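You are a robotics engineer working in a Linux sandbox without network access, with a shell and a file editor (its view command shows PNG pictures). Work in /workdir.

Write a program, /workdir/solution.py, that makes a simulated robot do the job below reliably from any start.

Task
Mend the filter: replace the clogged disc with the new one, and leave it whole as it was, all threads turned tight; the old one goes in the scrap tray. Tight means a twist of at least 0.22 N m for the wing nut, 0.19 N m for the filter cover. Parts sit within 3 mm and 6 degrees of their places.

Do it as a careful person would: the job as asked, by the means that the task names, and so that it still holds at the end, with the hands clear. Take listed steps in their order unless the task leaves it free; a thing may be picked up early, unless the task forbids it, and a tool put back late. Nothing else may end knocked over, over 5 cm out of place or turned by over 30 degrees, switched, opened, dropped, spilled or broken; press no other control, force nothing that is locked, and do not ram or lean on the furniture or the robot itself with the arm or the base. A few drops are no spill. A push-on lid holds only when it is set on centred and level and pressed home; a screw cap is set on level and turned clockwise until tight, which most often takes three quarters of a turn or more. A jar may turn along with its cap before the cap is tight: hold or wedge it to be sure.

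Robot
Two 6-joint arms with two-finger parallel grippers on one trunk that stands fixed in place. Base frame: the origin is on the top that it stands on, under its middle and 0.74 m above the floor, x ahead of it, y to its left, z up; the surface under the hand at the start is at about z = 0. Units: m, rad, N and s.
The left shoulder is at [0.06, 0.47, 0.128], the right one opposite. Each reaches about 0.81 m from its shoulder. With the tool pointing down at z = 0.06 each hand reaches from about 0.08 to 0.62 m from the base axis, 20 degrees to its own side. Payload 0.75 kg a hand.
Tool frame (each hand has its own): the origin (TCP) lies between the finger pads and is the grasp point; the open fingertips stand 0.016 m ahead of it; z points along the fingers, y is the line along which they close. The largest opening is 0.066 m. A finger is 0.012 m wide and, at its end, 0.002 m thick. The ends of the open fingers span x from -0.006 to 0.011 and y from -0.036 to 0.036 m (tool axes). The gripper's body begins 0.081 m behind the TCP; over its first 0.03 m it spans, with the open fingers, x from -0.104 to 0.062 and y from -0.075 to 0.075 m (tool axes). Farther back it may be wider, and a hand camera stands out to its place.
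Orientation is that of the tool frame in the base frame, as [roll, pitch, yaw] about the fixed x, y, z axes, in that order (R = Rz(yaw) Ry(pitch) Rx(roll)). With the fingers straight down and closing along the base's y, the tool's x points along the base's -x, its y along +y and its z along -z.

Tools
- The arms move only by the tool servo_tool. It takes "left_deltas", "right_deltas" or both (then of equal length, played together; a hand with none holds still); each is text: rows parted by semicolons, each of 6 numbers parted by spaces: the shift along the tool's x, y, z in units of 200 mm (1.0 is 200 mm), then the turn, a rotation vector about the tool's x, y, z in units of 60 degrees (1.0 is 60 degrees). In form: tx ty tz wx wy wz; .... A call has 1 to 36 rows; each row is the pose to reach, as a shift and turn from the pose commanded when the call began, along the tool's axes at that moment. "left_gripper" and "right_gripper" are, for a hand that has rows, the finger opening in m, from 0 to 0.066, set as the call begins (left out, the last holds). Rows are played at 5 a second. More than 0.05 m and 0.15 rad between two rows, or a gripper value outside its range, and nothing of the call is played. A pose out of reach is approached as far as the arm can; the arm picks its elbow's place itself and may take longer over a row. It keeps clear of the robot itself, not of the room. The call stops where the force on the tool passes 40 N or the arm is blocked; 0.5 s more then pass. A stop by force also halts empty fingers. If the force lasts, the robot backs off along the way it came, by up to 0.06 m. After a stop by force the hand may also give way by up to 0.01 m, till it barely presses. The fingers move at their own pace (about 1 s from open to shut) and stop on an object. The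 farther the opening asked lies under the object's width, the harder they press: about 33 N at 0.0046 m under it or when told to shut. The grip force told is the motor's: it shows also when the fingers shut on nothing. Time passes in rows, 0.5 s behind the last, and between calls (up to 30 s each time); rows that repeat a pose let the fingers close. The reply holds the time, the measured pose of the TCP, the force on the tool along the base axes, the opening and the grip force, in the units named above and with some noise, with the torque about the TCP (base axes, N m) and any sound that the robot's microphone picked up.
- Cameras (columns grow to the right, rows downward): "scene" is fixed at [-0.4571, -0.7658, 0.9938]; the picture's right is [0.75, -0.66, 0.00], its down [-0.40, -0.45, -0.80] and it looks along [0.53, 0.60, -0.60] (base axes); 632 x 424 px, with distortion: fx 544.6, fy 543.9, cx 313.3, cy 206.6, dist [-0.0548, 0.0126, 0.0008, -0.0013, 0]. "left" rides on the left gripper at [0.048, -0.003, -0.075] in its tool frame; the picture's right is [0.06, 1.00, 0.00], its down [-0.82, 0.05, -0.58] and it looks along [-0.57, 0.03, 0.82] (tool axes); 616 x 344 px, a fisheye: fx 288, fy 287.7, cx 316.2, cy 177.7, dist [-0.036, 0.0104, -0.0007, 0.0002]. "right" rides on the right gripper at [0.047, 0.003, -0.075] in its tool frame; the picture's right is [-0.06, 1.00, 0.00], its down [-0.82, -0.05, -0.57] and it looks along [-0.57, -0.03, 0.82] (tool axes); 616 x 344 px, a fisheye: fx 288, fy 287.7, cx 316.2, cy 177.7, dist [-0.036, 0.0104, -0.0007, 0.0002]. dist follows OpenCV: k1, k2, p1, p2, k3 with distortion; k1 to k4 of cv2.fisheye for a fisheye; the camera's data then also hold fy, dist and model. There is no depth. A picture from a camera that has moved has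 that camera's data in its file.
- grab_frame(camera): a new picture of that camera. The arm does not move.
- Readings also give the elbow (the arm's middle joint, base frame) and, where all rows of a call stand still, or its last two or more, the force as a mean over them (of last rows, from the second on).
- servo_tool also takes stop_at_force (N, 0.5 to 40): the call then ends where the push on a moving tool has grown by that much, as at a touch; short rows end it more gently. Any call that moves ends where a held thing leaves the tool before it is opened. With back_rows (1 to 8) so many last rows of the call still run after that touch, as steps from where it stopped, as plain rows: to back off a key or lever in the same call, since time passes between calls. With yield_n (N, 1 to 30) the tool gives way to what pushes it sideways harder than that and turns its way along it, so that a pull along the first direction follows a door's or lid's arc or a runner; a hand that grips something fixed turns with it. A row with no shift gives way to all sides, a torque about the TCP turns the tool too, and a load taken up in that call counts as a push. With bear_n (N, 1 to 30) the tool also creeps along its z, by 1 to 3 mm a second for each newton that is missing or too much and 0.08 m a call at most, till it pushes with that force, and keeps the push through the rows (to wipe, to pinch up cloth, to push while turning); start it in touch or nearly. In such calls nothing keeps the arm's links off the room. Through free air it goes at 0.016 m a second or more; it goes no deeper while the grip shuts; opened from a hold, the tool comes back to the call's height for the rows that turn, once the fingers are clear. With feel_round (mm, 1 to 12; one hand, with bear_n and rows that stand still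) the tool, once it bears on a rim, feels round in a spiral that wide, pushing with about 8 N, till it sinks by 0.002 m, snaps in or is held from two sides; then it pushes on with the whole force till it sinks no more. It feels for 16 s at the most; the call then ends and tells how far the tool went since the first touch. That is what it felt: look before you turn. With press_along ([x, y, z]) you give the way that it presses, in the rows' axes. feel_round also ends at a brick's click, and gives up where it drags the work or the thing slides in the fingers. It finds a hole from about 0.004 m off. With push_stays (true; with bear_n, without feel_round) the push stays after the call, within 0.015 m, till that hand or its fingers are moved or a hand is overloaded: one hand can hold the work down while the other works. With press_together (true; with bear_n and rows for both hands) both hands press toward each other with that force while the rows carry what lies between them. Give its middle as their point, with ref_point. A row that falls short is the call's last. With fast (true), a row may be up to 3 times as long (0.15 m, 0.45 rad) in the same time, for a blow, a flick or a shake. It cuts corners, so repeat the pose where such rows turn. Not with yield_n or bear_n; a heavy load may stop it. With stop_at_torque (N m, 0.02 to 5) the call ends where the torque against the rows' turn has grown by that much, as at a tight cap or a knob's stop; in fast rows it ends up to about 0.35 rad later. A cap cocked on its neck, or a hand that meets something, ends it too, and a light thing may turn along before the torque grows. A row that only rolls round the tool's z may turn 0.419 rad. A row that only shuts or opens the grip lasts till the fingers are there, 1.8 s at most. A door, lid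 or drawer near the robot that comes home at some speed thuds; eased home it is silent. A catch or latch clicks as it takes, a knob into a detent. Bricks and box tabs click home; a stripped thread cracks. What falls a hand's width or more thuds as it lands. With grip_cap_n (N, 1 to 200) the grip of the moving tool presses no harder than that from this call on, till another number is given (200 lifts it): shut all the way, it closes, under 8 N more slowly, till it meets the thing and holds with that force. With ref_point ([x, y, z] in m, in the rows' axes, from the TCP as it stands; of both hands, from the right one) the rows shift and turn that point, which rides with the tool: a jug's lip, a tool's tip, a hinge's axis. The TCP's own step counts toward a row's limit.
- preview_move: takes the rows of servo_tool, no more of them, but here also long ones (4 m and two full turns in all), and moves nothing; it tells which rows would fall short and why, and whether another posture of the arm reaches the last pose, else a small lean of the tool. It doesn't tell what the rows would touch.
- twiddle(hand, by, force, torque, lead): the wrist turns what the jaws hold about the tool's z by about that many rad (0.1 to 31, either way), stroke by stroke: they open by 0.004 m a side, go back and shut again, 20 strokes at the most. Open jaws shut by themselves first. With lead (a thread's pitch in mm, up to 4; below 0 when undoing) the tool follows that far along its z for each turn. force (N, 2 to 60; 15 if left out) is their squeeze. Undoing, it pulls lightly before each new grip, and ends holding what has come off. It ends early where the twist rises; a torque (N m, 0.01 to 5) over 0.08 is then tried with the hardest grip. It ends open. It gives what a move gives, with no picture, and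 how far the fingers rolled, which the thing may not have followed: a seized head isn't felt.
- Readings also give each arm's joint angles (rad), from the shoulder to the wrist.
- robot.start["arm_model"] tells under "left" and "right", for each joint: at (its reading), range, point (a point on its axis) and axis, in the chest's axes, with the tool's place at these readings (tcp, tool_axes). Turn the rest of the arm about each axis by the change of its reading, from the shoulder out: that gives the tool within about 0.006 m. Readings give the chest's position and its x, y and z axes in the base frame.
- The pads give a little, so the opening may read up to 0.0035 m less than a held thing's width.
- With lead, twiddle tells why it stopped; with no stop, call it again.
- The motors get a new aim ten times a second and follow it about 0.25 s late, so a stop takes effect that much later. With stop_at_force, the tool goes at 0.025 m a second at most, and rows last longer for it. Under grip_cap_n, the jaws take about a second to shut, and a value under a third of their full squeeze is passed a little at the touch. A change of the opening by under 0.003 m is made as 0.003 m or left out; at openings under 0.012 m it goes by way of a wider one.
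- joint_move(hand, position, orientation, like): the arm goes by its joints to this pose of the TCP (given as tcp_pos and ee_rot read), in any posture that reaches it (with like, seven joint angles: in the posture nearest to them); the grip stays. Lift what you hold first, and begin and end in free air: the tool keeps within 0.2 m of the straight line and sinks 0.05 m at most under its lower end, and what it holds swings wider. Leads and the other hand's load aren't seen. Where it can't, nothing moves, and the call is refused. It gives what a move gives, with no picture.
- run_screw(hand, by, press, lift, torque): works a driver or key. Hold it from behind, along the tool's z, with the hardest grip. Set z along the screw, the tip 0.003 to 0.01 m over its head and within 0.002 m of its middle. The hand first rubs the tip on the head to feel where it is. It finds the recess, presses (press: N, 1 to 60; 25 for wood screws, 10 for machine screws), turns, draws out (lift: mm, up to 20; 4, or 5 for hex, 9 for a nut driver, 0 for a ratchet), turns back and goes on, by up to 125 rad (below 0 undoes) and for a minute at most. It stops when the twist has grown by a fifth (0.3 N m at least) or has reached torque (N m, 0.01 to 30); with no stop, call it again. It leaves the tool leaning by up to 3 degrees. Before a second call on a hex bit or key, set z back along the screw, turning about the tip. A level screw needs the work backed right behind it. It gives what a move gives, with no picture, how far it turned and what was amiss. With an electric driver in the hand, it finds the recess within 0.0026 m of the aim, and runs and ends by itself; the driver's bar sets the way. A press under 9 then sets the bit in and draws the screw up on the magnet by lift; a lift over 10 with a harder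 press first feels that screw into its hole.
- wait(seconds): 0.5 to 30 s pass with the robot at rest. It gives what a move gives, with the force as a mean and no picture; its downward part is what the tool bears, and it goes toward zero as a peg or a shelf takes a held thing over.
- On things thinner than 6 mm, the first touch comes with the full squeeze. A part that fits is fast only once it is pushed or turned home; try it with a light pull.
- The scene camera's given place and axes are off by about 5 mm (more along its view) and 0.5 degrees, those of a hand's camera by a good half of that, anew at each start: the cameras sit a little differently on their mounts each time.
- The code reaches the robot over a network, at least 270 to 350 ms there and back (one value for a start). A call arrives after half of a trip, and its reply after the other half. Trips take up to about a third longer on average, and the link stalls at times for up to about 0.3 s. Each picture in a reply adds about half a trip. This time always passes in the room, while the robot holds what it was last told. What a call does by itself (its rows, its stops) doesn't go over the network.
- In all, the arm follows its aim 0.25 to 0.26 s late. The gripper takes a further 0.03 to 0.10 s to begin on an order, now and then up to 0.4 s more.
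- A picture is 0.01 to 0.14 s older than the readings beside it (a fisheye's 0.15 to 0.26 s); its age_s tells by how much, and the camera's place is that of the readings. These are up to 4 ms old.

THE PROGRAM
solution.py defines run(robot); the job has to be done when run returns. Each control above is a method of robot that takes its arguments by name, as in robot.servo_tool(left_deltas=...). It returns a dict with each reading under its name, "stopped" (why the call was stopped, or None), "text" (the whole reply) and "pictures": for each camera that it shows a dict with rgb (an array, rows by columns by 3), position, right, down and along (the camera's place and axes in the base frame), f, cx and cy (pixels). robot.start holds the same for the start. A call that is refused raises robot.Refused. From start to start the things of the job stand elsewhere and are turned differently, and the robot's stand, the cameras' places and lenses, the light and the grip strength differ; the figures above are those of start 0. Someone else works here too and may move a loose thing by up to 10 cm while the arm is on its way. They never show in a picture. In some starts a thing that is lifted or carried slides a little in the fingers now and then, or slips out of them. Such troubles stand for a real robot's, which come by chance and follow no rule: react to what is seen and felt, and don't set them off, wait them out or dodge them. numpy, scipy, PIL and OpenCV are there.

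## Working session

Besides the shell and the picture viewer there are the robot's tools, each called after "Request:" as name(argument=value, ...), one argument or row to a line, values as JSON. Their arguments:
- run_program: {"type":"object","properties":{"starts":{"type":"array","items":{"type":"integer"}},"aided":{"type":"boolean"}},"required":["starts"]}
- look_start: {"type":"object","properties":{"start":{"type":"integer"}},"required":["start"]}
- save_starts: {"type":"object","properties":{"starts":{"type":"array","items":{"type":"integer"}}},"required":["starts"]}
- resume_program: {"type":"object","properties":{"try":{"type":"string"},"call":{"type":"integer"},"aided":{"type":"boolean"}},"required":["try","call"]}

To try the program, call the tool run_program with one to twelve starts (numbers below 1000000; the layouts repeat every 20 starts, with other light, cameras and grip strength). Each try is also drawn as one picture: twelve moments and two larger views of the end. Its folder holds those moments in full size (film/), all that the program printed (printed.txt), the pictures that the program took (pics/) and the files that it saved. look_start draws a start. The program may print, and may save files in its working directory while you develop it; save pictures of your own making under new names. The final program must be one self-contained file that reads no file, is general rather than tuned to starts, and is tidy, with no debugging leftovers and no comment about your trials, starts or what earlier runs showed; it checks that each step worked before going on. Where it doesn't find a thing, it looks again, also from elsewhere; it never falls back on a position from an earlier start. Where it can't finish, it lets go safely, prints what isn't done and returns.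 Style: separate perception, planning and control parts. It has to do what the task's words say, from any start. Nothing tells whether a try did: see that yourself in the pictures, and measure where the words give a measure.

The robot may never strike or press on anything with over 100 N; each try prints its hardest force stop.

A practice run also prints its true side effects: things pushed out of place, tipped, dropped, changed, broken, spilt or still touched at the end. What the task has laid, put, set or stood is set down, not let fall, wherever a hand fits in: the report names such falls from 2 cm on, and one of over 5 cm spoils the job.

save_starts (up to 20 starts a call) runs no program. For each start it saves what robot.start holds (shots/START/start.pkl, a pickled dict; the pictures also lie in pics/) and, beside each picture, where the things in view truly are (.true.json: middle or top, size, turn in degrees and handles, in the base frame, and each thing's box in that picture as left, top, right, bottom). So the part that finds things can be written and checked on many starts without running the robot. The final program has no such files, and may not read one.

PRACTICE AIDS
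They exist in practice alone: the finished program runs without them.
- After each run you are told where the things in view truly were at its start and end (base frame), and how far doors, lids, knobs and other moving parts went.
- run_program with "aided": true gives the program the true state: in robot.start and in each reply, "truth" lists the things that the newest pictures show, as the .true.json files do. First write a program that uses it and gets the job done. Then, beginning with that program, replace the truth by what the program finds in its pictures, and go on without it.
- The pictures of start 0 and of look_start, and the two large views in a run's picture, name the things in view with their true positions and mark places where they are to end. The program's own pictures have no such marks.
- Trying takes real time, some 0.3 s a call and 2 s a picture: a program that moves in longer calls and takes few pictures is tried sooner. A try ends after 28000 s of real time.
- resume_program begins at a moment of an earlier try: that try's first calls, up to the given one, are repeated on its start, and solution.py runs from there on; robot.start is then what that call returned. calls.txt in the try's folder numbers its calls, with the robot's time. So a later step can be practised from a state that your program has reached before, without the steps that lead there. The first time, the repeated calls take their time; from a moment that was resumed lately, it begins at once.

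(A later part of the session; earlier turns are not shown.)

View /workdir/tmp/scenes0.png

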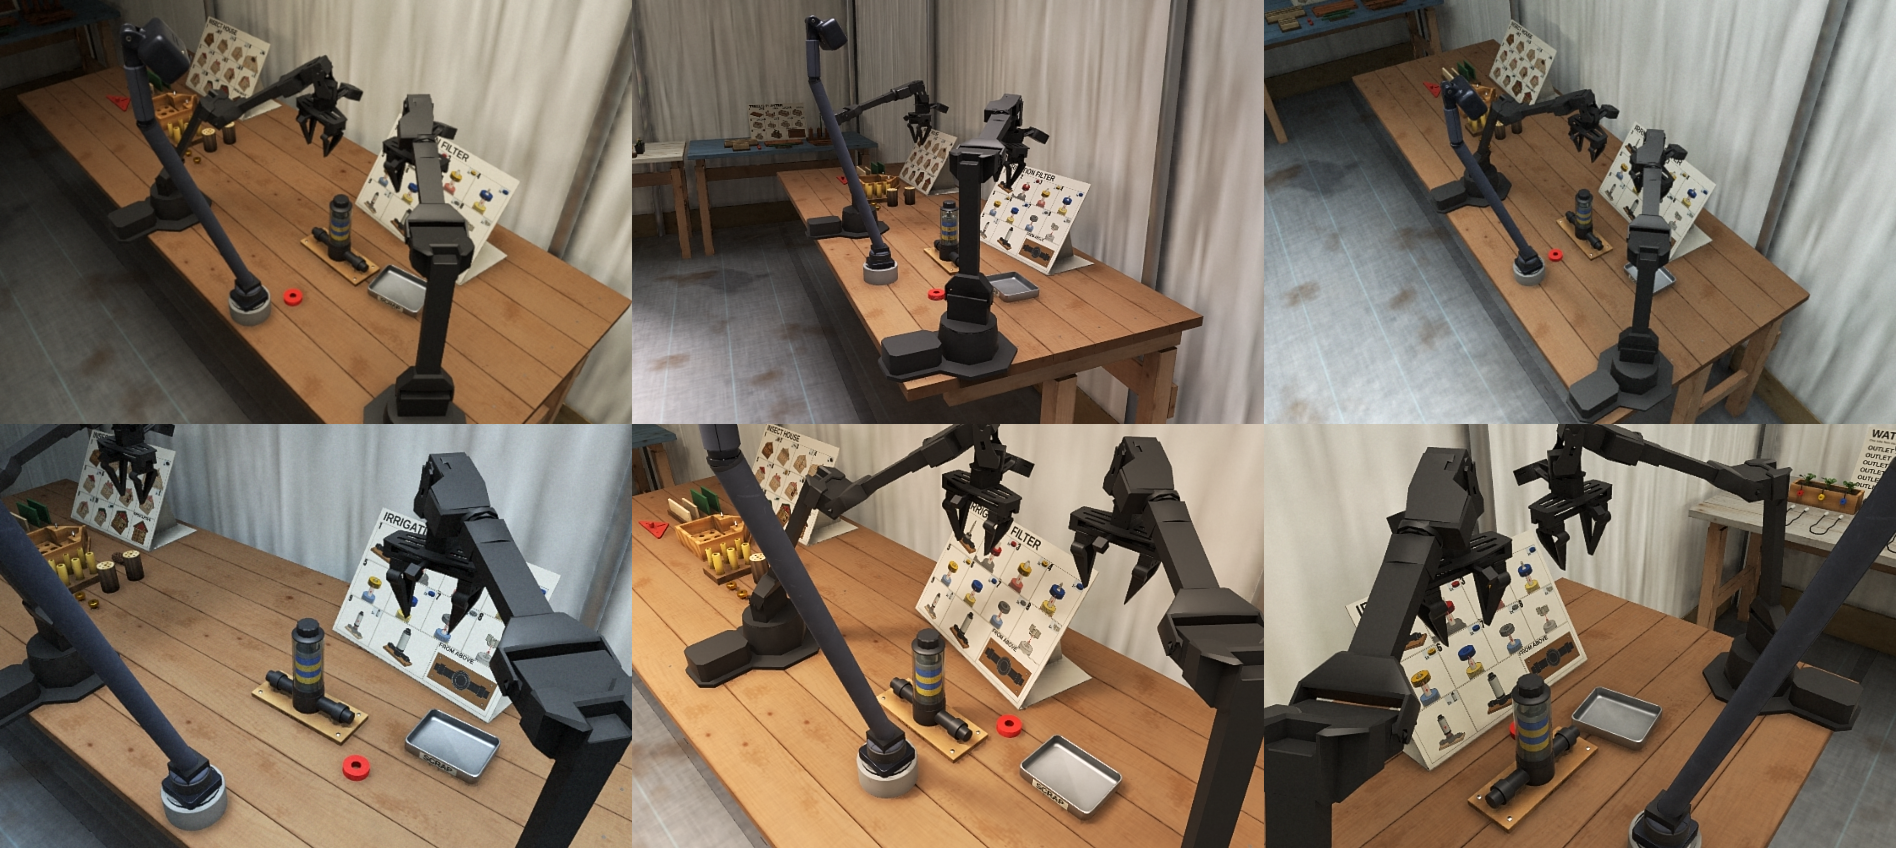

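View /workdir/tmp/scenes6.png

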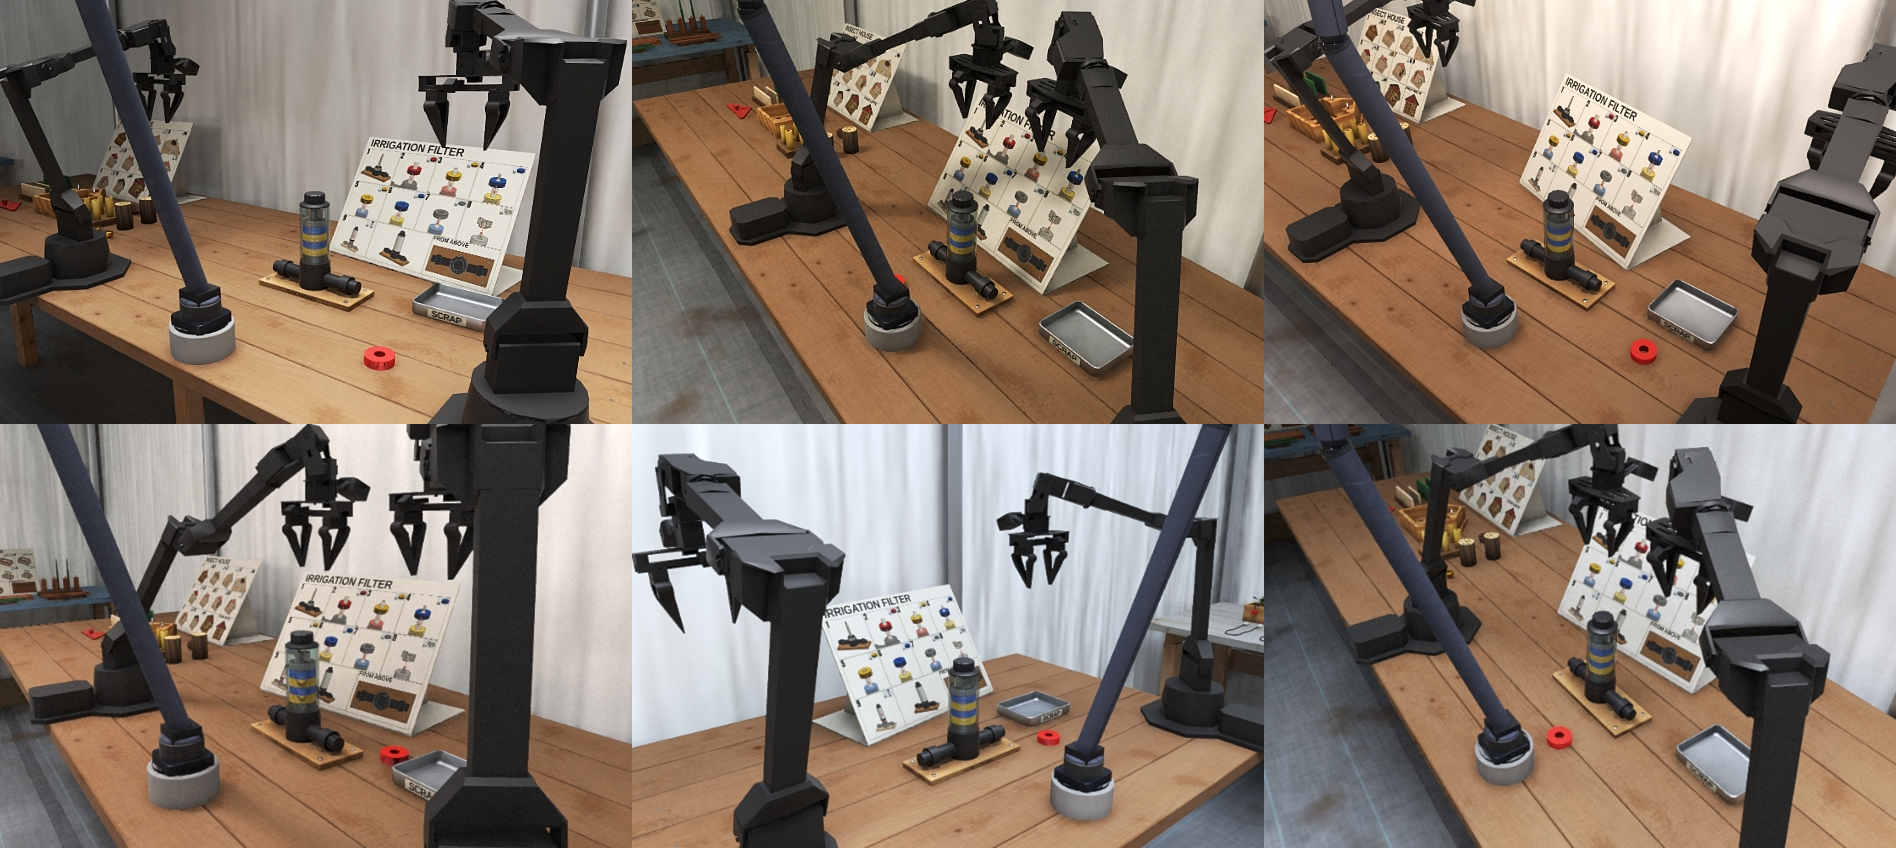

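View /workdir/tmp/scenes12.png

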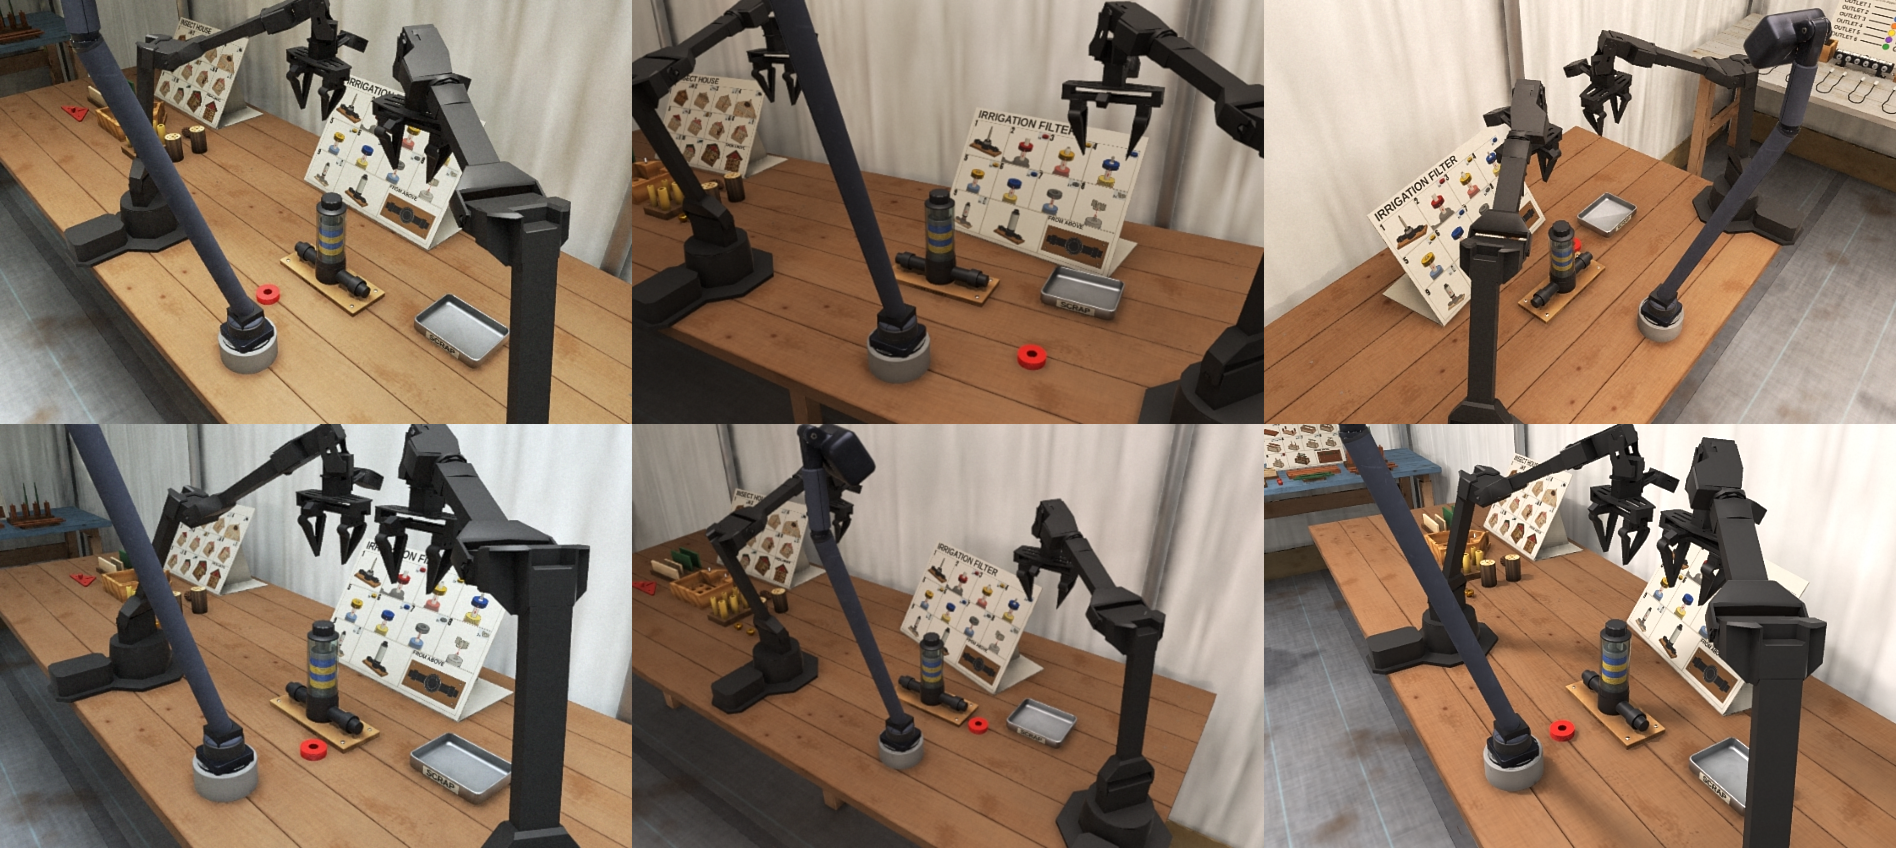

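```bash
cd /workdir && python3 -c "
from PIL import Image
a=Image.open('shots/6/pics/000_scene.png').crop((240,120,560,330)).resize((1600,1050),Image.LANCZOS); a.save('tmp/z1.png')
im=Image.new('RGB',(616*3,344*4))
for i,s in enumerate(range(6)):
    im.paste(Image.open(f'shots/{s}/pics/000_left.png'),((i%3)*616,(i//3)*688))
    im.paste(Image.open(f'shots/{s}/pics/000_right.png'),((i%3)*616,(i//3)*688+344))
im.save('tmp/hands.png')
import pickle
for s in range(20):
    d=pickle.load(open(f'shots/{s}/start.pkl','rb'))
    print(s,d['left_tcp_pos'],d['left_ee_rot'],d['right_tcp_pos'],d['right_ee_rot'],d['chest position'],d['arm_model']['left']['point'][1],d['arm_model']['right']['point'][1], d['pictures']['left']['f'],d['pictures']['left']['rgb'].shape,d['pictures']['scene']['rgb'].shape)
"
```

```text
0 [0.281, 0.0749, 0.3171] [3.129, -0.007, -3.142] [0.3009, -0.1873, 0.3178] [-3.133, -0.005, -3.142] [0.0001, 0.0, 0.128] [0.06, 0.47, 0.0] [0.06, -0.47, 0.0] 288.0 (344, 616, 3) (424, 632, 3)
1 [0.3003, 0.4703, 0.3255] [-3.141, -0.009, -3.142] [0.2818, -0.2156, 0.3187] [-3.133, -0.005, 3.141] [0.0001, -0.0, 0.128] [0.06, 0.47, 0.0] [0.06, -0.47, 0.0] 288.0 (344, 616, 3) (424, 632, 3)
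2 [0.2747, 0.0948, 0.3176] [3.13, -0.007, 3.14] [0.3057, -0.1798, 0.3182] [-3.131, -0.007, 3.142] [-0.0001, 0.0001, 0.1279] [0.06, 0.47, 0.0] [0.06, -0.47, 0.0] 288.0 (344, 616, 3) (424, 632, 3)
3 [0.3004, 0.4698, 0.3257] [3.14, -0.009, -3.141] [0.272, -0.2276, 0.318] [-3.129, -0.009, 3.142] [-0.0001, -0.0001, 0.128] [0.06, 0.47, 0.0] [0.06, -0.47, 0.0] 288.0 (344, 616, 3) (424, 632, 3)
4 [0.2799, 0.079, 0.3171] [3.129, -0.005, -3.141] [0.3104, -0.1711, 0.3186] [-3.133, -0.007, 3.14] [-0.0001, -0.0, 0.1281] [0.06, 0.47, 0.0] [0.06, -0.47, 0.0] 288.0 (344, 616, 3) (424, 632, 3)
5 [0.2789, 0.0821, 0.3173] [3.127, -0.005, -3.142] [0.3018, -0.1856, 0.3179] [-3.133, -0.01, -3.14] [-0.0001, -0.0002, 0.1279] [0.06, 0.47, 0.0] [0.06, -0.47, 0.0] 288.0 (344, 616, 3) (424, 632, 3)
6 [0.3003, 0.47, 0.3251] [3.14, -0.01, -3.14] [0.3095, -0.2822, 0.3184] [-3.133, -0.008, 3.141] [0.0002, -0.0001, 0.128] [0.06, 0.47, 0.0] [0.06, -0.47, 0.0] 288.0 (344, 616, 3) (424, 632, 3)
7 [0.2691, 0.1097, 0.3174] [3.128, -0.007, 3.142] [0.2747, -0.0942, 0.3172] [-3.13, -0.007, 3.141] [-0.0, 0.0001, 0.128] [0.06, 0.47, 0.0] [0.06, -0.47, 0.0] 288.0 (344, 616, 3) (424, 632, 3)
8 [0.3, 0.4696, 0.326] [3.14, -0.007, -3.141] [0.3473, -0.4377, 0.3187] [-3.138, -0.009, -3.141] [-0.0, -0.0001, 0.1281] [0.06, 0.47, 0.0] [0.06, -0.47, 0.0] 288.0 (344, 616, 3) (424, 632, 3)
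9 [0.2819, 0.0707, 0.3173] [3.129, -0.007, -3.141] [0.3003, -0.1885, 0.3187] [-3.133, -0.003, -3.141] [-0.0001, -0.0, 0.128] [0.06, 0.47, 0.0] [0.06, -0.47, 0.0] 288.0 (344, 616, 3) (424, 632, 3)
10 [0.2997, 0.4706, 0.3257] [3.141, -0.009, -3.142] [0.2912, -0.2029, 0.3183] [-3.133, -0.007, -3.14] [0.0, -0.0, 0.128] [0.06, 0.47, 0.0] [0.06, -0.47, 0.0] 288.0 (344, 616, 3) (424, 632, 3)
11 [0.271, 0.105, 0.3178] [3.131, -0.005, 3.14] [0.2614, -0.1251, 0.3179] [-3.131, -0.009, -3.14] [-0.0, -0.0, 0.128] [0.06, 0.47, 0.0] [0.06, -0.47, 0.0] 288.0 (344, 616, 3) (424, 632, 3)
12 [0.3104, 0.1723, 0.3181] [3.134, -0.005, 3.14] [0.2686, -0.1094, 0.3173] [-3.131, -0.007, 3.141] [0.0, 0.0001, 0.128] [0.06, 0.47, 0.0] [0.06, -0.47, 0.0] 288.0 (344, 616, 3) (424, 632, 3)
13 [0.3001, 0.4702, 0.3253] [3.141, -0.009, 3.14] [0.2683, -0.2319, 0.3183] [-3.133, -0.009, -3.141] [-0.0, -0.0, 0.1279] [0.06, 0.47, 0.0] [0.06, -0.47, 0.0] 288.0 (344, 616, 3) (424, 632, 3)
14 [0.2791, 0.0811, 0.3179] [3.129, -0.005, -3.141] [0.2983, -0.1915, 0.3183] [-3.131, -0.009, -3.14] [0.0002, -0.0, 0.1283] [0.06, 0.47, 0.0] [0.06, -0.47, 0.0] 288.0 (344, 616, 3) (424, 632, 3)
15 [0.2796, 0.0798, 0.3177] [3.129, -0.005, 3.142] [0.2617, -0.1251, 0.317] [-3.129, -0.007, -3.141] [-0.0001, 0.0002, 0.1278] [0.06, 0.47, 0.0] [0.06, -0.47, 0.0] 288.0 (344, 616, 3) (424, 632, 3)
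16 [0.2997, 0.4695, 0.3254] [3.141, -0.007, -3.14] [0.3055, -0.1806, 0.3181] [-3.131, -0.007, 3.14] [-0.0001, -0.0, 0.128] [0.06, 0.47, 0.0] [0.06, -0.47, 0.0] 288.0 (344, 616, 3) (424, 632, 3)
17 [0.2729, 0.1007, 0.3178] [3.131, -0.005, 3.141] [0.2752, -0.094, 0.3169] [-3.128, -0.005, -3.142] [-0.0001, -0.0001, 0.128] [0.06, 0.47, 0.0] [0.06, -0.47, 0.0] 288.0 (344, 616, 3) (424, 632, 3)
18 [0.2998, 0.4703, 0.3258] [-3.14, -0.009, 3.14] [0.2902, -0.302, 0.3189] [-3.135, -0.007, -3.138] [0.0, -0.0001, 0.128] [0.06, 0.47, 0.0] [0.06, -0.47, 0.0] 288.0 (344, 616, 3) (424, 632, 3)
19 [0.2795, 0.0786, 0.3174] [3.13, -0.009, 3.14] [0.2597, -0.13, 0.3175] [-3.131, -0.007, -3.14] [-0.0, -0.0, 0.1282] [0.06, 0.47, 0.0] [0.06, -0.47, 0.0] 288.0 (344, 616, 3) (424, 632, 3)
```

View /workdir/tmp/z1.png

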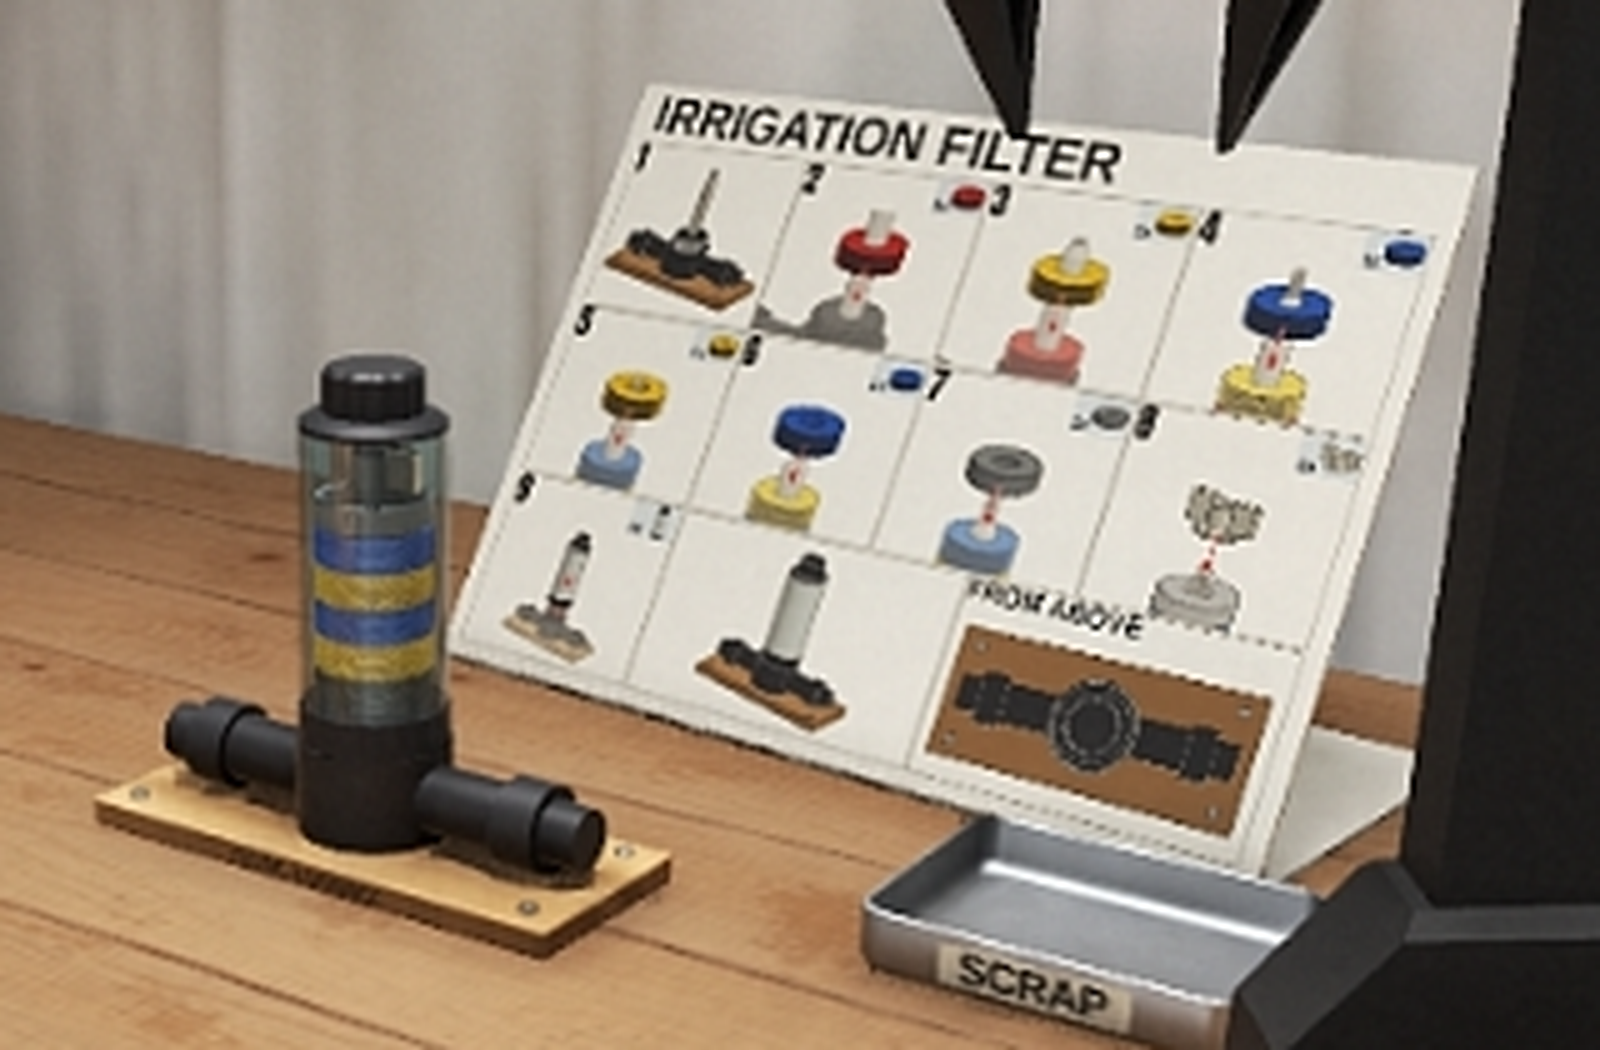

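View /workdir/tmp/hands.png

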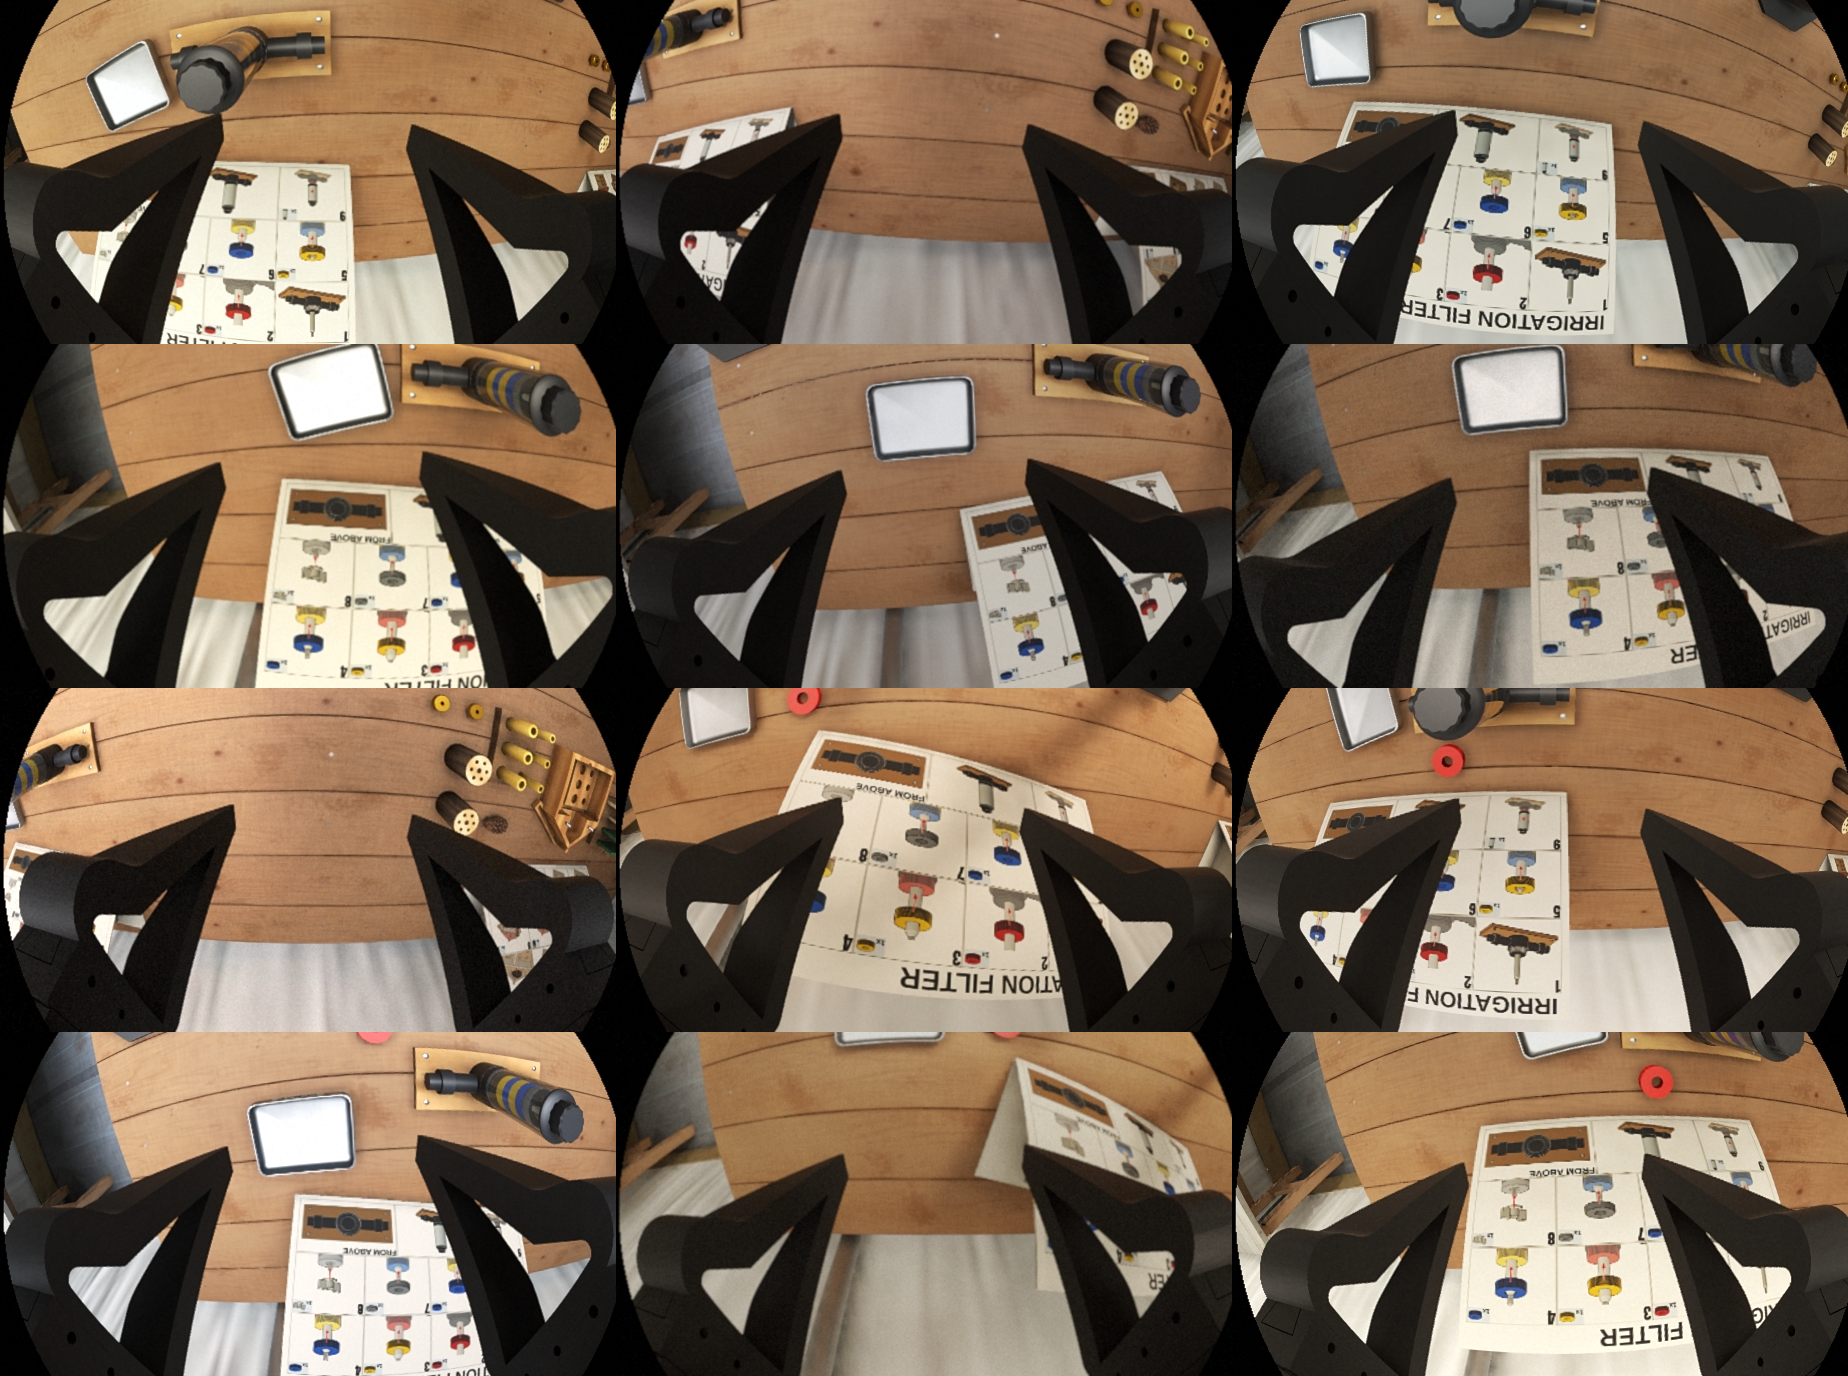

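```bash
mkdir -p /workdir/exp && cd /workdir && cat > exp/e1.py <<'EOF'
import numpy as np, pickle, os, time
from scipy.spatial.transform import Rotation as Rot
LOG=[]
def show(tag,r):
    print('==',tag, 'stopped',r['stopped'],'pics',list(r.get('pictures',{}).keys()))
    print(r['text'])
    LOG.append((tag,r))
def run(robot):
    print(os.getcwd(), os.listdir('.'), dir(robot))
    s=robot.start
    print(s.get('truth'))
    tr={t['name']:t for t in s['truth']} if isinstance(s['truth'],list) else s['truth']
    c=np.array([0.29,0,0])
    r=robot.joint_move(hand='left',position=[0.2,0.35,0.32],orientation=[np.pi,0,np.pi]); show('jm left',r)
    r=robot.joint_move(hand='right',position=[0.27,0.0,0.27],orientation=[np.pi,0,np.pi]); show('jm',r)
    r=robot.grab_frame(camera='right'); show('grab',r)
    r=robot.servo_tool(right_deltas='0 0 0.1 0 0 0;0 0 0.2 0 0 0;0 0 0.2 0 0 0'); show('servo',r)
    r=robot.servo_tool(right_deltas='0.1 0 0 0 0 0;0.2 0 0 0 0 0;0.3 0 0 0 0 0'); show('servo',r)
    r=robot.servo_tool(right_deltas='0 0 0 0 0 0',right_gripper=0.0); show('servo',r)
    r=robot.grab_frame(camera='right'); show('grab',r)
    r=robot.servo_tool(right_deltas='0 0 0 0 0 0',right_gripper=0.03); show('servo',r)
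    r=robot.grab_frame(camera='right'); show('grab',r)
    r=robot.servo_tool(right_deltas='0 0 0 0 0 0',right_gripper=0.066); show('servo',r)
    r=robot.preview_move(right_deltas='0 0 -1 0 0 0'); show('preview',r)
    r=robot.wait(seconds=1); show('wait',r)
    r=robot.joint_move(hand='right',position=[0.19,0.0,0.17],orientation=[np.pi,0.3,np.pi]); show('jm',r)
    r=robot.grab_frame(camera='right'); show('grab',r)
    r=robot.grab_frame(camera='scene'); show('grab',r)
    pickle.dump(LOG,open('log.pkl','wb'))
EOF
cp exp/e1.py solution.py
```

```text
(no output)
```

Request:
run_program(
  starts=[0],
  aided=true,
)

```text
start 0: the program crashed; ended at 3 s after 2 calls; force stops 0; side effects: none; picture: runs/002_start0/film.png
truly, at the start (base frame, m): disc middle [0.1, -0.039, 0.007], turned 150.0 degrees; yellow disc middle [0.29, 0.0, 0.087], turned -90.0 degrees; blue disc middle [0.29, 0.0, 0.101], turned -90.0 degrees; yellow disc middle [0.29, 0.0, 0.115], turned -90.0 degrees; blue disc middle [0.29, 0.0, 0.129], turned -90.0 degrees; pressure ring middle [0.29, 0.0, 0.142], turned -90.0 degrees; wing nut middle [0.29, 0.0, 0.158], turned -90.0 degrees; filter cover middle [0.29, 0.0, 0.124], turned -90.0 degrees; clogged disc middle [0.29, 0.0, 0.073], turned -90.0 degrees; scrap tray top [0.316, -0.2, 0.004], turned -78.0 degrees; scrap tray middle [0.316, -0.2, 0.013], turned -78.0 degrees; leaflet middle [0.561, -0.08, 0.133], turned -95.0 degrees
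truly, at the end (base frame, m): disc middle [0.1, -0.039, 0.007], turned 150.0 degrees; yellow disc middle [0.29, 0.0, 0.087], turned -90.0 degrees; blue disc middle [0.29, 0.0, 0.101], turned -90.0 degrees; yellow disc middle [0.29, 0.0, 0.115], turned -90.0 degrees; blue disc middle [0.29, 0.0, 0.129], turned -90.0 degrees; pressure ring middle [0.29, 0.0, 0.142], turned -90.0 degrees; wing nut middle [0.29, 0.0, 0.158], turned -90.0 degrees; filter cover middle [0.29, 0.0, 0.124], turned -90.0 degrees; clogged disc middle [0.29, 0.0, 0.073], turned -90.0 degrees; scrap tray top [0.316, -0.2, 0.004], turned -78.0 degrees; scrap tray middle [0.316, -0.2, 0.013], turned -78.0 degrees; leaflet middle [0.561, -0.08, 0.133], turned -95.0 degrees; thumb nut middle [0.245, 0.65, 0.009], turned -90.0 degrees
e': [0.046, 0.046, 0.014], 'yaw': -90.0, 'tilt': 0, 'foot_top_z': [0.108, 0.122]}, {'name': 'blue disc', 'centre': [0.29, 0.0, 0.129], 'size': [0.046, 0.046, 0.014], 'yaw': -90.0, 'tilt': 0, 'foot_top_z': [0.122, 0.136]}, {'name': 'pressure ring', 'centre': [0.29, 0.0, 0.142], 'size': [0.046, 0.046, 0.012], 'yaw': -90.0, 'tilt': 0, 'foot_top_z': [0.136, 0.148]}, {'name': 'wing nut', 'centre': [0.29, 0.0, 0.158], 'size': [0.042, 0.028, 0.02], 'yaw': -90.0, 'tilt': 0, 'foot_top_z': [0.148, 0.168]}, {'name': 'filter cover', 'centre': [0.29, 0.0, 0.124], 'size': [0.06, 0.06, 0.148], 'yaw': -90.0, 'tilt': 0, 'foot_top_z': [0.05, 0.198]}, {'name': 'clogged disc', 'centre': [0.29, 0.0, 0.073], 'size': [0.046, 0.046, 0.014], 'yaw': -90.0, 'tilt': 0, 'foot_top_z': [0.066, 0.08]}, {'name': 'scrap tray', 'top': [0.316, -0.2, 0.004], 'size': [0.13, 0.1], 'yaw': -78.0}, {'name': 'scrap tray', 'centre': [0.316, -0.2, 0.013], 'size': [0.14, 0.11, 0.025], 'yaw': -78.0, 'tilt': 0, 'foot_top_z':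 [0.0, 0.025]}, {'name': 'leaflet', 'centre': [0.561, -0.08, 0.133], 'size': [0.42, 0.193, 0.265], 'yaw': -95.0, 'tilt': 0, 'foot_top_z': [0.0, 0.265]}]
== jm left stopped None pics []
t: 2.3
left_tcp_pos: [0.2017, 0.3471, 0.3178]
left_ee_rot: [3.13, -0.017, -3.14]
left_ft_force: [3.8, -4.4, 7.2]
left_moment: [0.15, 0.25, 0.06]
left_grip_width: 0.0661
left_grasp_force: 0.1
left_joint angles: [0.712, -0.501, 0.0, 1.74, 0.003, 1.923, 0.712]
left_elbow: [-0.01, 0.5301, 0.42]
right_tcp_pos: [0.3009, -0.1872, 0.3178]
right_ee_rot: [-3.133, -0.005, -3.142]
right_ft_force: [0.2, 1.5, 2.5]
right_moment: [-0.02, 0.08, 0.01]
right_grip_width: 0.0661
right_grasp_force: 0.0
right_joint angles: [0.866, 0.103, 0.0, 1.136, 0.0, 1.913, 0.866]
right_elbow: [0.118, -0.401, 0.4202]
chest position: [0.0001, 0.0, 0.128]
chest axes: [[1.0, 0.0, 0.0], [0.0, 1.0, 0.0], [0.0, 0.0, 1.0]]
Traceback (most recent call last):
  File "solution.py", line 15, in run
    r=robot.joint_move(hand='right',position=[0.27,0.0,0.27],orientation=[np.pi,0,np.pi]); show('jm',r)
Refused: it found no way there; nothing moved
```

```bash
cd /workdir && ls runs/*; cat runs/002_start0/calls.txt; head -c 600 runs/002_start0/printed.txt; cat > exp/kin.py <<'EOF'
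import numpy as np
from scipy.spatial.transform import Rotation as Rot
def T_of(p,rpy):
    T=np.eye(4); T[:3,:3]=Rot.from_euler('xyz',rpy).as_matrix(); T[:3,3]=p; return T
class Kin:
    IDX=[0,1,3,4,5,6]
    def __init__(s,model,chest):
        s.at=np.array(model['at'])[s.IDX]
        s.rng=np.array(model['range'])[s.IDX]
        s.pt=np.array(model['point'])[s.IDX]+np.array(chest)
        s.ax=np.array(model['axis'])[s.IDX]; s.ax/=np.linalg.norm(s.ax,axis=1)[:,None]
        s.T0=np.eye(4); s.T0[:3,:3]=Rot.from_matrix(np.array(model['tool_axes']).T).as_matrix(); s.T0[:3,3]=np.array(model['tcp'])+chest
    def fk(s,q,jac=False):
        T=np.eye(4); P=[];A=[]
        for i in range(6):
            P.append(T[:3,:3]@s.pt[i]+T[:3,3]); A.append(T[:3,:3]@s.ax[i])
            E=np.eye(4); E[:3,:3]=Rot.from_rotvec(s.ax[i]*(q[i]-s.at[i])).as_matrix(); E[:3,3]=s.pt[i]-E[:3,:3]@s.pt[i]
            T=T@E
        T=T@s.T0
        if not jac: return T
        P=np.array(P);A=np.array(A)
        return T,np.vstack([np.cross(A,T[:3,3]-P).T,A.T])
    def ik(s,T,q):
        q=np.array(q,float)
        for _ in range(100):
            F,J=s.fk(q,True)
            e=np.r_[T[:3,3]-F[:3,3],Rot.from_matrix(T[:3,:3]@F[:3,:3].T).as_rotvec()]
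            if np.abs(e).max()<1e-6: return q
            d=np.linalg.solve(J.T@J+1e-6*np.eye(6),J.T@e)
            q+=d*min(1,0.3/np.abs(d).max())
        return None
def tool_R(az,tilt,roll=0):
    """tool z leaning by tilt toward azimuth az; camera on the near side when roll=0"""
    R=Rot.from_euler('z',az)*Rot.from_euler('y',-tilt)*Rot.from_euler('xyz',[np.pi,0,np.pi])*Rot.from_euler('z',roll)
    return R.as_matrix()
EOF
python3 -c "
import sys; sys.path.insert(0,'exp')
from kin import *
import pickle
d=pickle.load(open('shots/0/start.pkl','rb'))
for h in ['left','right']:
  k=Kin(d['arm_model'][h],d['chest position'])
  print(h,np.round(k.fk(np.array(d[h+'_joint angles'])[k.IDX]),4))
  for f in [(0.29,0),(0.24,0.05),(0.14,0.05),(0.24,0),(0.19,0.05),(0.19,0),(0.29,0.05)]:
    az=np.arctan2(f[1]-k.pt[1][1],f[0]-k.pt[1][0])
    out=[]
    for tilt in [0,10,20,30,45]:
        q=k.at.copy(); q[5]=0; best=None
        for z in np.arange(0.06,0.45,0.005):
            T=np.eye(4);T[:3,:3]=tool_R(az,np.radians(tilt));T[:3,3]=[*f,z]
            q2=k.ik(T,q)
            if q2 is None or (q2<k.rng[:,0]).any() or (q2>k.rng[:,1]).any() or q2[2]<0.3: break
            q=q2;best=z
        out.append(None if best is None else round(float(best),3))
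    print(f,out)
"

```

```text
calls.txt
film
film.png
pics
printed.txt
solution.py
1 2.3 s joint_move
/workdir/runs/002_start0 ['.link', 'solution.py', 'printed.txt', 'pics'] ['Refused', '__class__', '__copy__', '__deepcopy__', '__delattr__', '__dict__', '__dir__', '__doc__', '__eq__', '__firstlineno__', '__format__', '__ge__', '__getattr__', '__getattribute__', '__getstate__', '__gt__', '__hash__', '__init__', '__init_subclass__', '__le__', '__lt__', '__module__', '__ne__', '__new__', '__reduce__', '__reduce_ex__', '__repr__', '__setattr__', '__sizeof__', '__static_attributes__', '__str__', '__subclasshook__', '__weakref__', '_answer', '_n', 'start']
[{'name': 'disc', 'centre': [0.1, -0.039, left [[-1.      0.0013 -0.0068  0.281 ]
 [ 0.0012  0.9999  0.0135  0.0749]
 [ 0.0068  0.0134 -0.9999  0.3167]
 [ 0.      0.      0.      1.    ]]
(0.29, 0) [0.23, 0.285, 0.335, 0.385, 0.445]
(0.24, 0.05) [0.32, 0.36, 0.4, 0.44, 0.445]
(0.14, 0.05) [0.345, 0.39, 0.425, 0.445, 0.445]
(0.24, 0) [0.26, 0.31, 0.36, 0.405, 0.445]
(0.19, 0.05) [0.335, 0.38, 0.415, 0.445, 0.445]
(0.19, 0) [0.285, 0.33, 0.375, 0.415, 0.445]
(0.29, 0.05) [0.295, 0.34, 0.38, 0.425, 0.445]
right [[-1.000e+00  8.000e-04 -5.800e-03  3.010e-01]
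 [ 8.000e-04  1.000e+00 -7.800e-03 -1.869e-01]
 [ 5.800e-03 -7.800e-03 -1.000e+00  3.183e-01]
 [ 0.000e+00  0.000e+00  0.000e+00  1.000e+00]]
(0.29, 0) [0.23, 0.285, 0.335, 0.385, 0.445]
(0.24, 0.05) [0.175, 0.245, 0.305, 0.355, 0.43]
(0.14, 0.05) [0.225, 0.28, 0.335, 0.38, 0.445]
(0.24, 0) [0.26, 0.31, 0.36, 0.405, 0.445]
(0.19, 0.05) [0.205, 0.265, 0.32, 0.37, 0.445]
(0.19, 0) [0.285, 0.33, 0.375, 0.415, 0.445]
(0.29, 0.05) [0.135, 0.215, 0.28, 0.335, 0.415]
```

```bash
cd /workdir && cat > exp/dev.py <<'EOF'
import numpy as np, pickle, os, time
from scipy.spatial.transform import Rotation as Rot
from kin import *
np.set_printoptions(precision=4,suppress=True,linewidth=160)
LOG=[]
def save(): pickle.dump(LOG,open('log.pkl','wb'))
class Arm:
    def __init__(s,robot,hand):
        s.r=robot; s.h=hand; s.last=robot.start
        st=robot.start if 'arm_model' in robot.start else pickle.load(open('/workdir/shots/0/start.pkl','rb'))
        s.k=Kin(st['arm_model'][hand],st['chest position'])
    def T(s): return T_of(s.last[s.h+'_tcp_pos'],s.last[s.h+'_ee_rot'])
    def q(s): return np.array(s.last[s.h+'_joint angles'])[Kin.IDX]
    def az(s,p): return np.arctan2(p[1]-s.k.pt[1][1],p[0]-s.k.pt[1][0])
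    def pose(s,p,tilt=0,roll=0):
        T=np.eye(4);T[:3,:3]=tool_R(s.az(p),np.radians(tilt),np.radians(roll));T[:3,3]=p;return T
    def call(s,name,tag='',full=False,**kw):
        t0=time.time()
        r=getattr(s.r,name)(**kw)
        LOG.append((tag or name,s.h,kw,r))
        if s.h+'_tcp_pos' in r: s.last=r
        h=s.h
        if full: print(r['text'])
        elif h+'_tcp_pos' in r:
            extra=[l for l in r['text'].split('\n') if not l.startswith(('left_','right_','chest','t:'))]
            print(f"{len(LOG)} {name} {tag} t={r['t']} p={r[h+'_tcp_pos']} F={r[h+'_ft_force']} M={r[h+'_moment']} w={r[h+'_grip_width']} g={r[h+'_grasp_force']} q={s.q()} stop={r['stopped']} pics={list(r['pictures'])} real={time.time()-t0:.1f}",extra)
        else: print(name,r['text'])
        return r
    def jm(s,T,tag='',like=None):
        kw={} if like is None else {'like':like}
        return s.call('joint_move',tag,hand=s.h,position=T[:3,3].tolist(),orientation=Rot.from_matrix(T[:3,:3]).as_euler('xyz').tolist(),**kw)
    def rows(s,rows,tag='',grip=None,**kw):
        txt=';'.join(' '.join(f'{v:.5f}' for v in np.r_[np.array(r[:3])/0.2,np.array(r[3:])/np.radians(60)]) for r in rows)
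        kw[s.h+'_deltas']=txt
        if grip is not None: kw[s.h+'_gripper']=grip
        return s.call('servo_tool',tag,**kw)
    def move(s,T,tag='',step=0.03,rstep=0.12,hold=0,**kw):
        C=s.T(); d=C[:3,:3].T@(T[:3,3]-C[:3,3]); w=Rot.from_matrix(C[:3,:3].T@T[:3,:3]).as_rotvec()
        n=int(max(1,np.ceil(np.linalg.norm(d)/step),np.ceil(np.linalg.norm(w)/rstep)))
        n=min(n,36-hold)
        return s.rows([np.r_[d,w]*min(i+1,n)/n for i in range(n+hold)],tag,**kw)
    def shift(s,v,tag='',**kw):
        T=s.T(); T[:3,3]+=v; return s.move(T,tag,**kw)
    def err(s,T):
        C=s.T(); return np.r_[(C[:3,3]-T[:3,3])*1000,np.degrees(Rot.from_matrix(C[:3,:3]@T[:3,:3].T).as_rotvec())]
    def grip(s,w,n=1,**kw): return s.rows([np.zeros(6)]*n,'grip',grip=w,**kw)
    def grab(s,cam=None,tag=''): return s.call('grab_frame',tag,camera=cam or s.h)
def truth(r,name):
    return [t for t in r['truth'] if t['name']==name]
EOF
cat > solution.py <<'EOF'
import sys; sys.path.insert(0,'/workdir/exp')
from dev import *
def run(robot):
  try:
    L=Arm(robot,'left'); R=Arm(robot,'right')
    f=np.array(truth(robot.start,'filter cover')[0]['centre']); f[2]=0
    up=lambda z: f+[0,0,z]
    T=L.pose(up(0.26)); L.move(T); print(L.err(T))
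    L.call('servo_tool',full=True,left_deltas='0 0 0 0 0 0')
    L.call('grab_frame',full=True,camera='left')
    L.call('preview_move',full=True,left_deltas='0 0 -2 0 0 0')
    for i in range(3):
        L.move(T); print(L.err(T))
    R.last=L.last
    T=R.pose(f+[0,-0.13,0.2],tilt=40); R.move(T); R.grab()
    T=R.pose(f+[0,-0.13,0.3],tilt=55); R.move(T); R.grab()
    L.grip(0.0); L.grab(); R.grab()
    L.grip(0.03); L.grab(); 
    L.grip(0.046); L.grab();
    L.grip(0.066); L.grab();
    T=L.pose(up(0.26),roll=70); L.move(T); R.grab()
    T=L.pose(up(0.26),roll=140); L.move(T); R.grab()
    T=R.pose(f+[0,-0.1,0.12],tilt=50); R.move(T); R.grab()
    R.grab('scene')
  finally: save()
EOF
```

```text
(no output)
```

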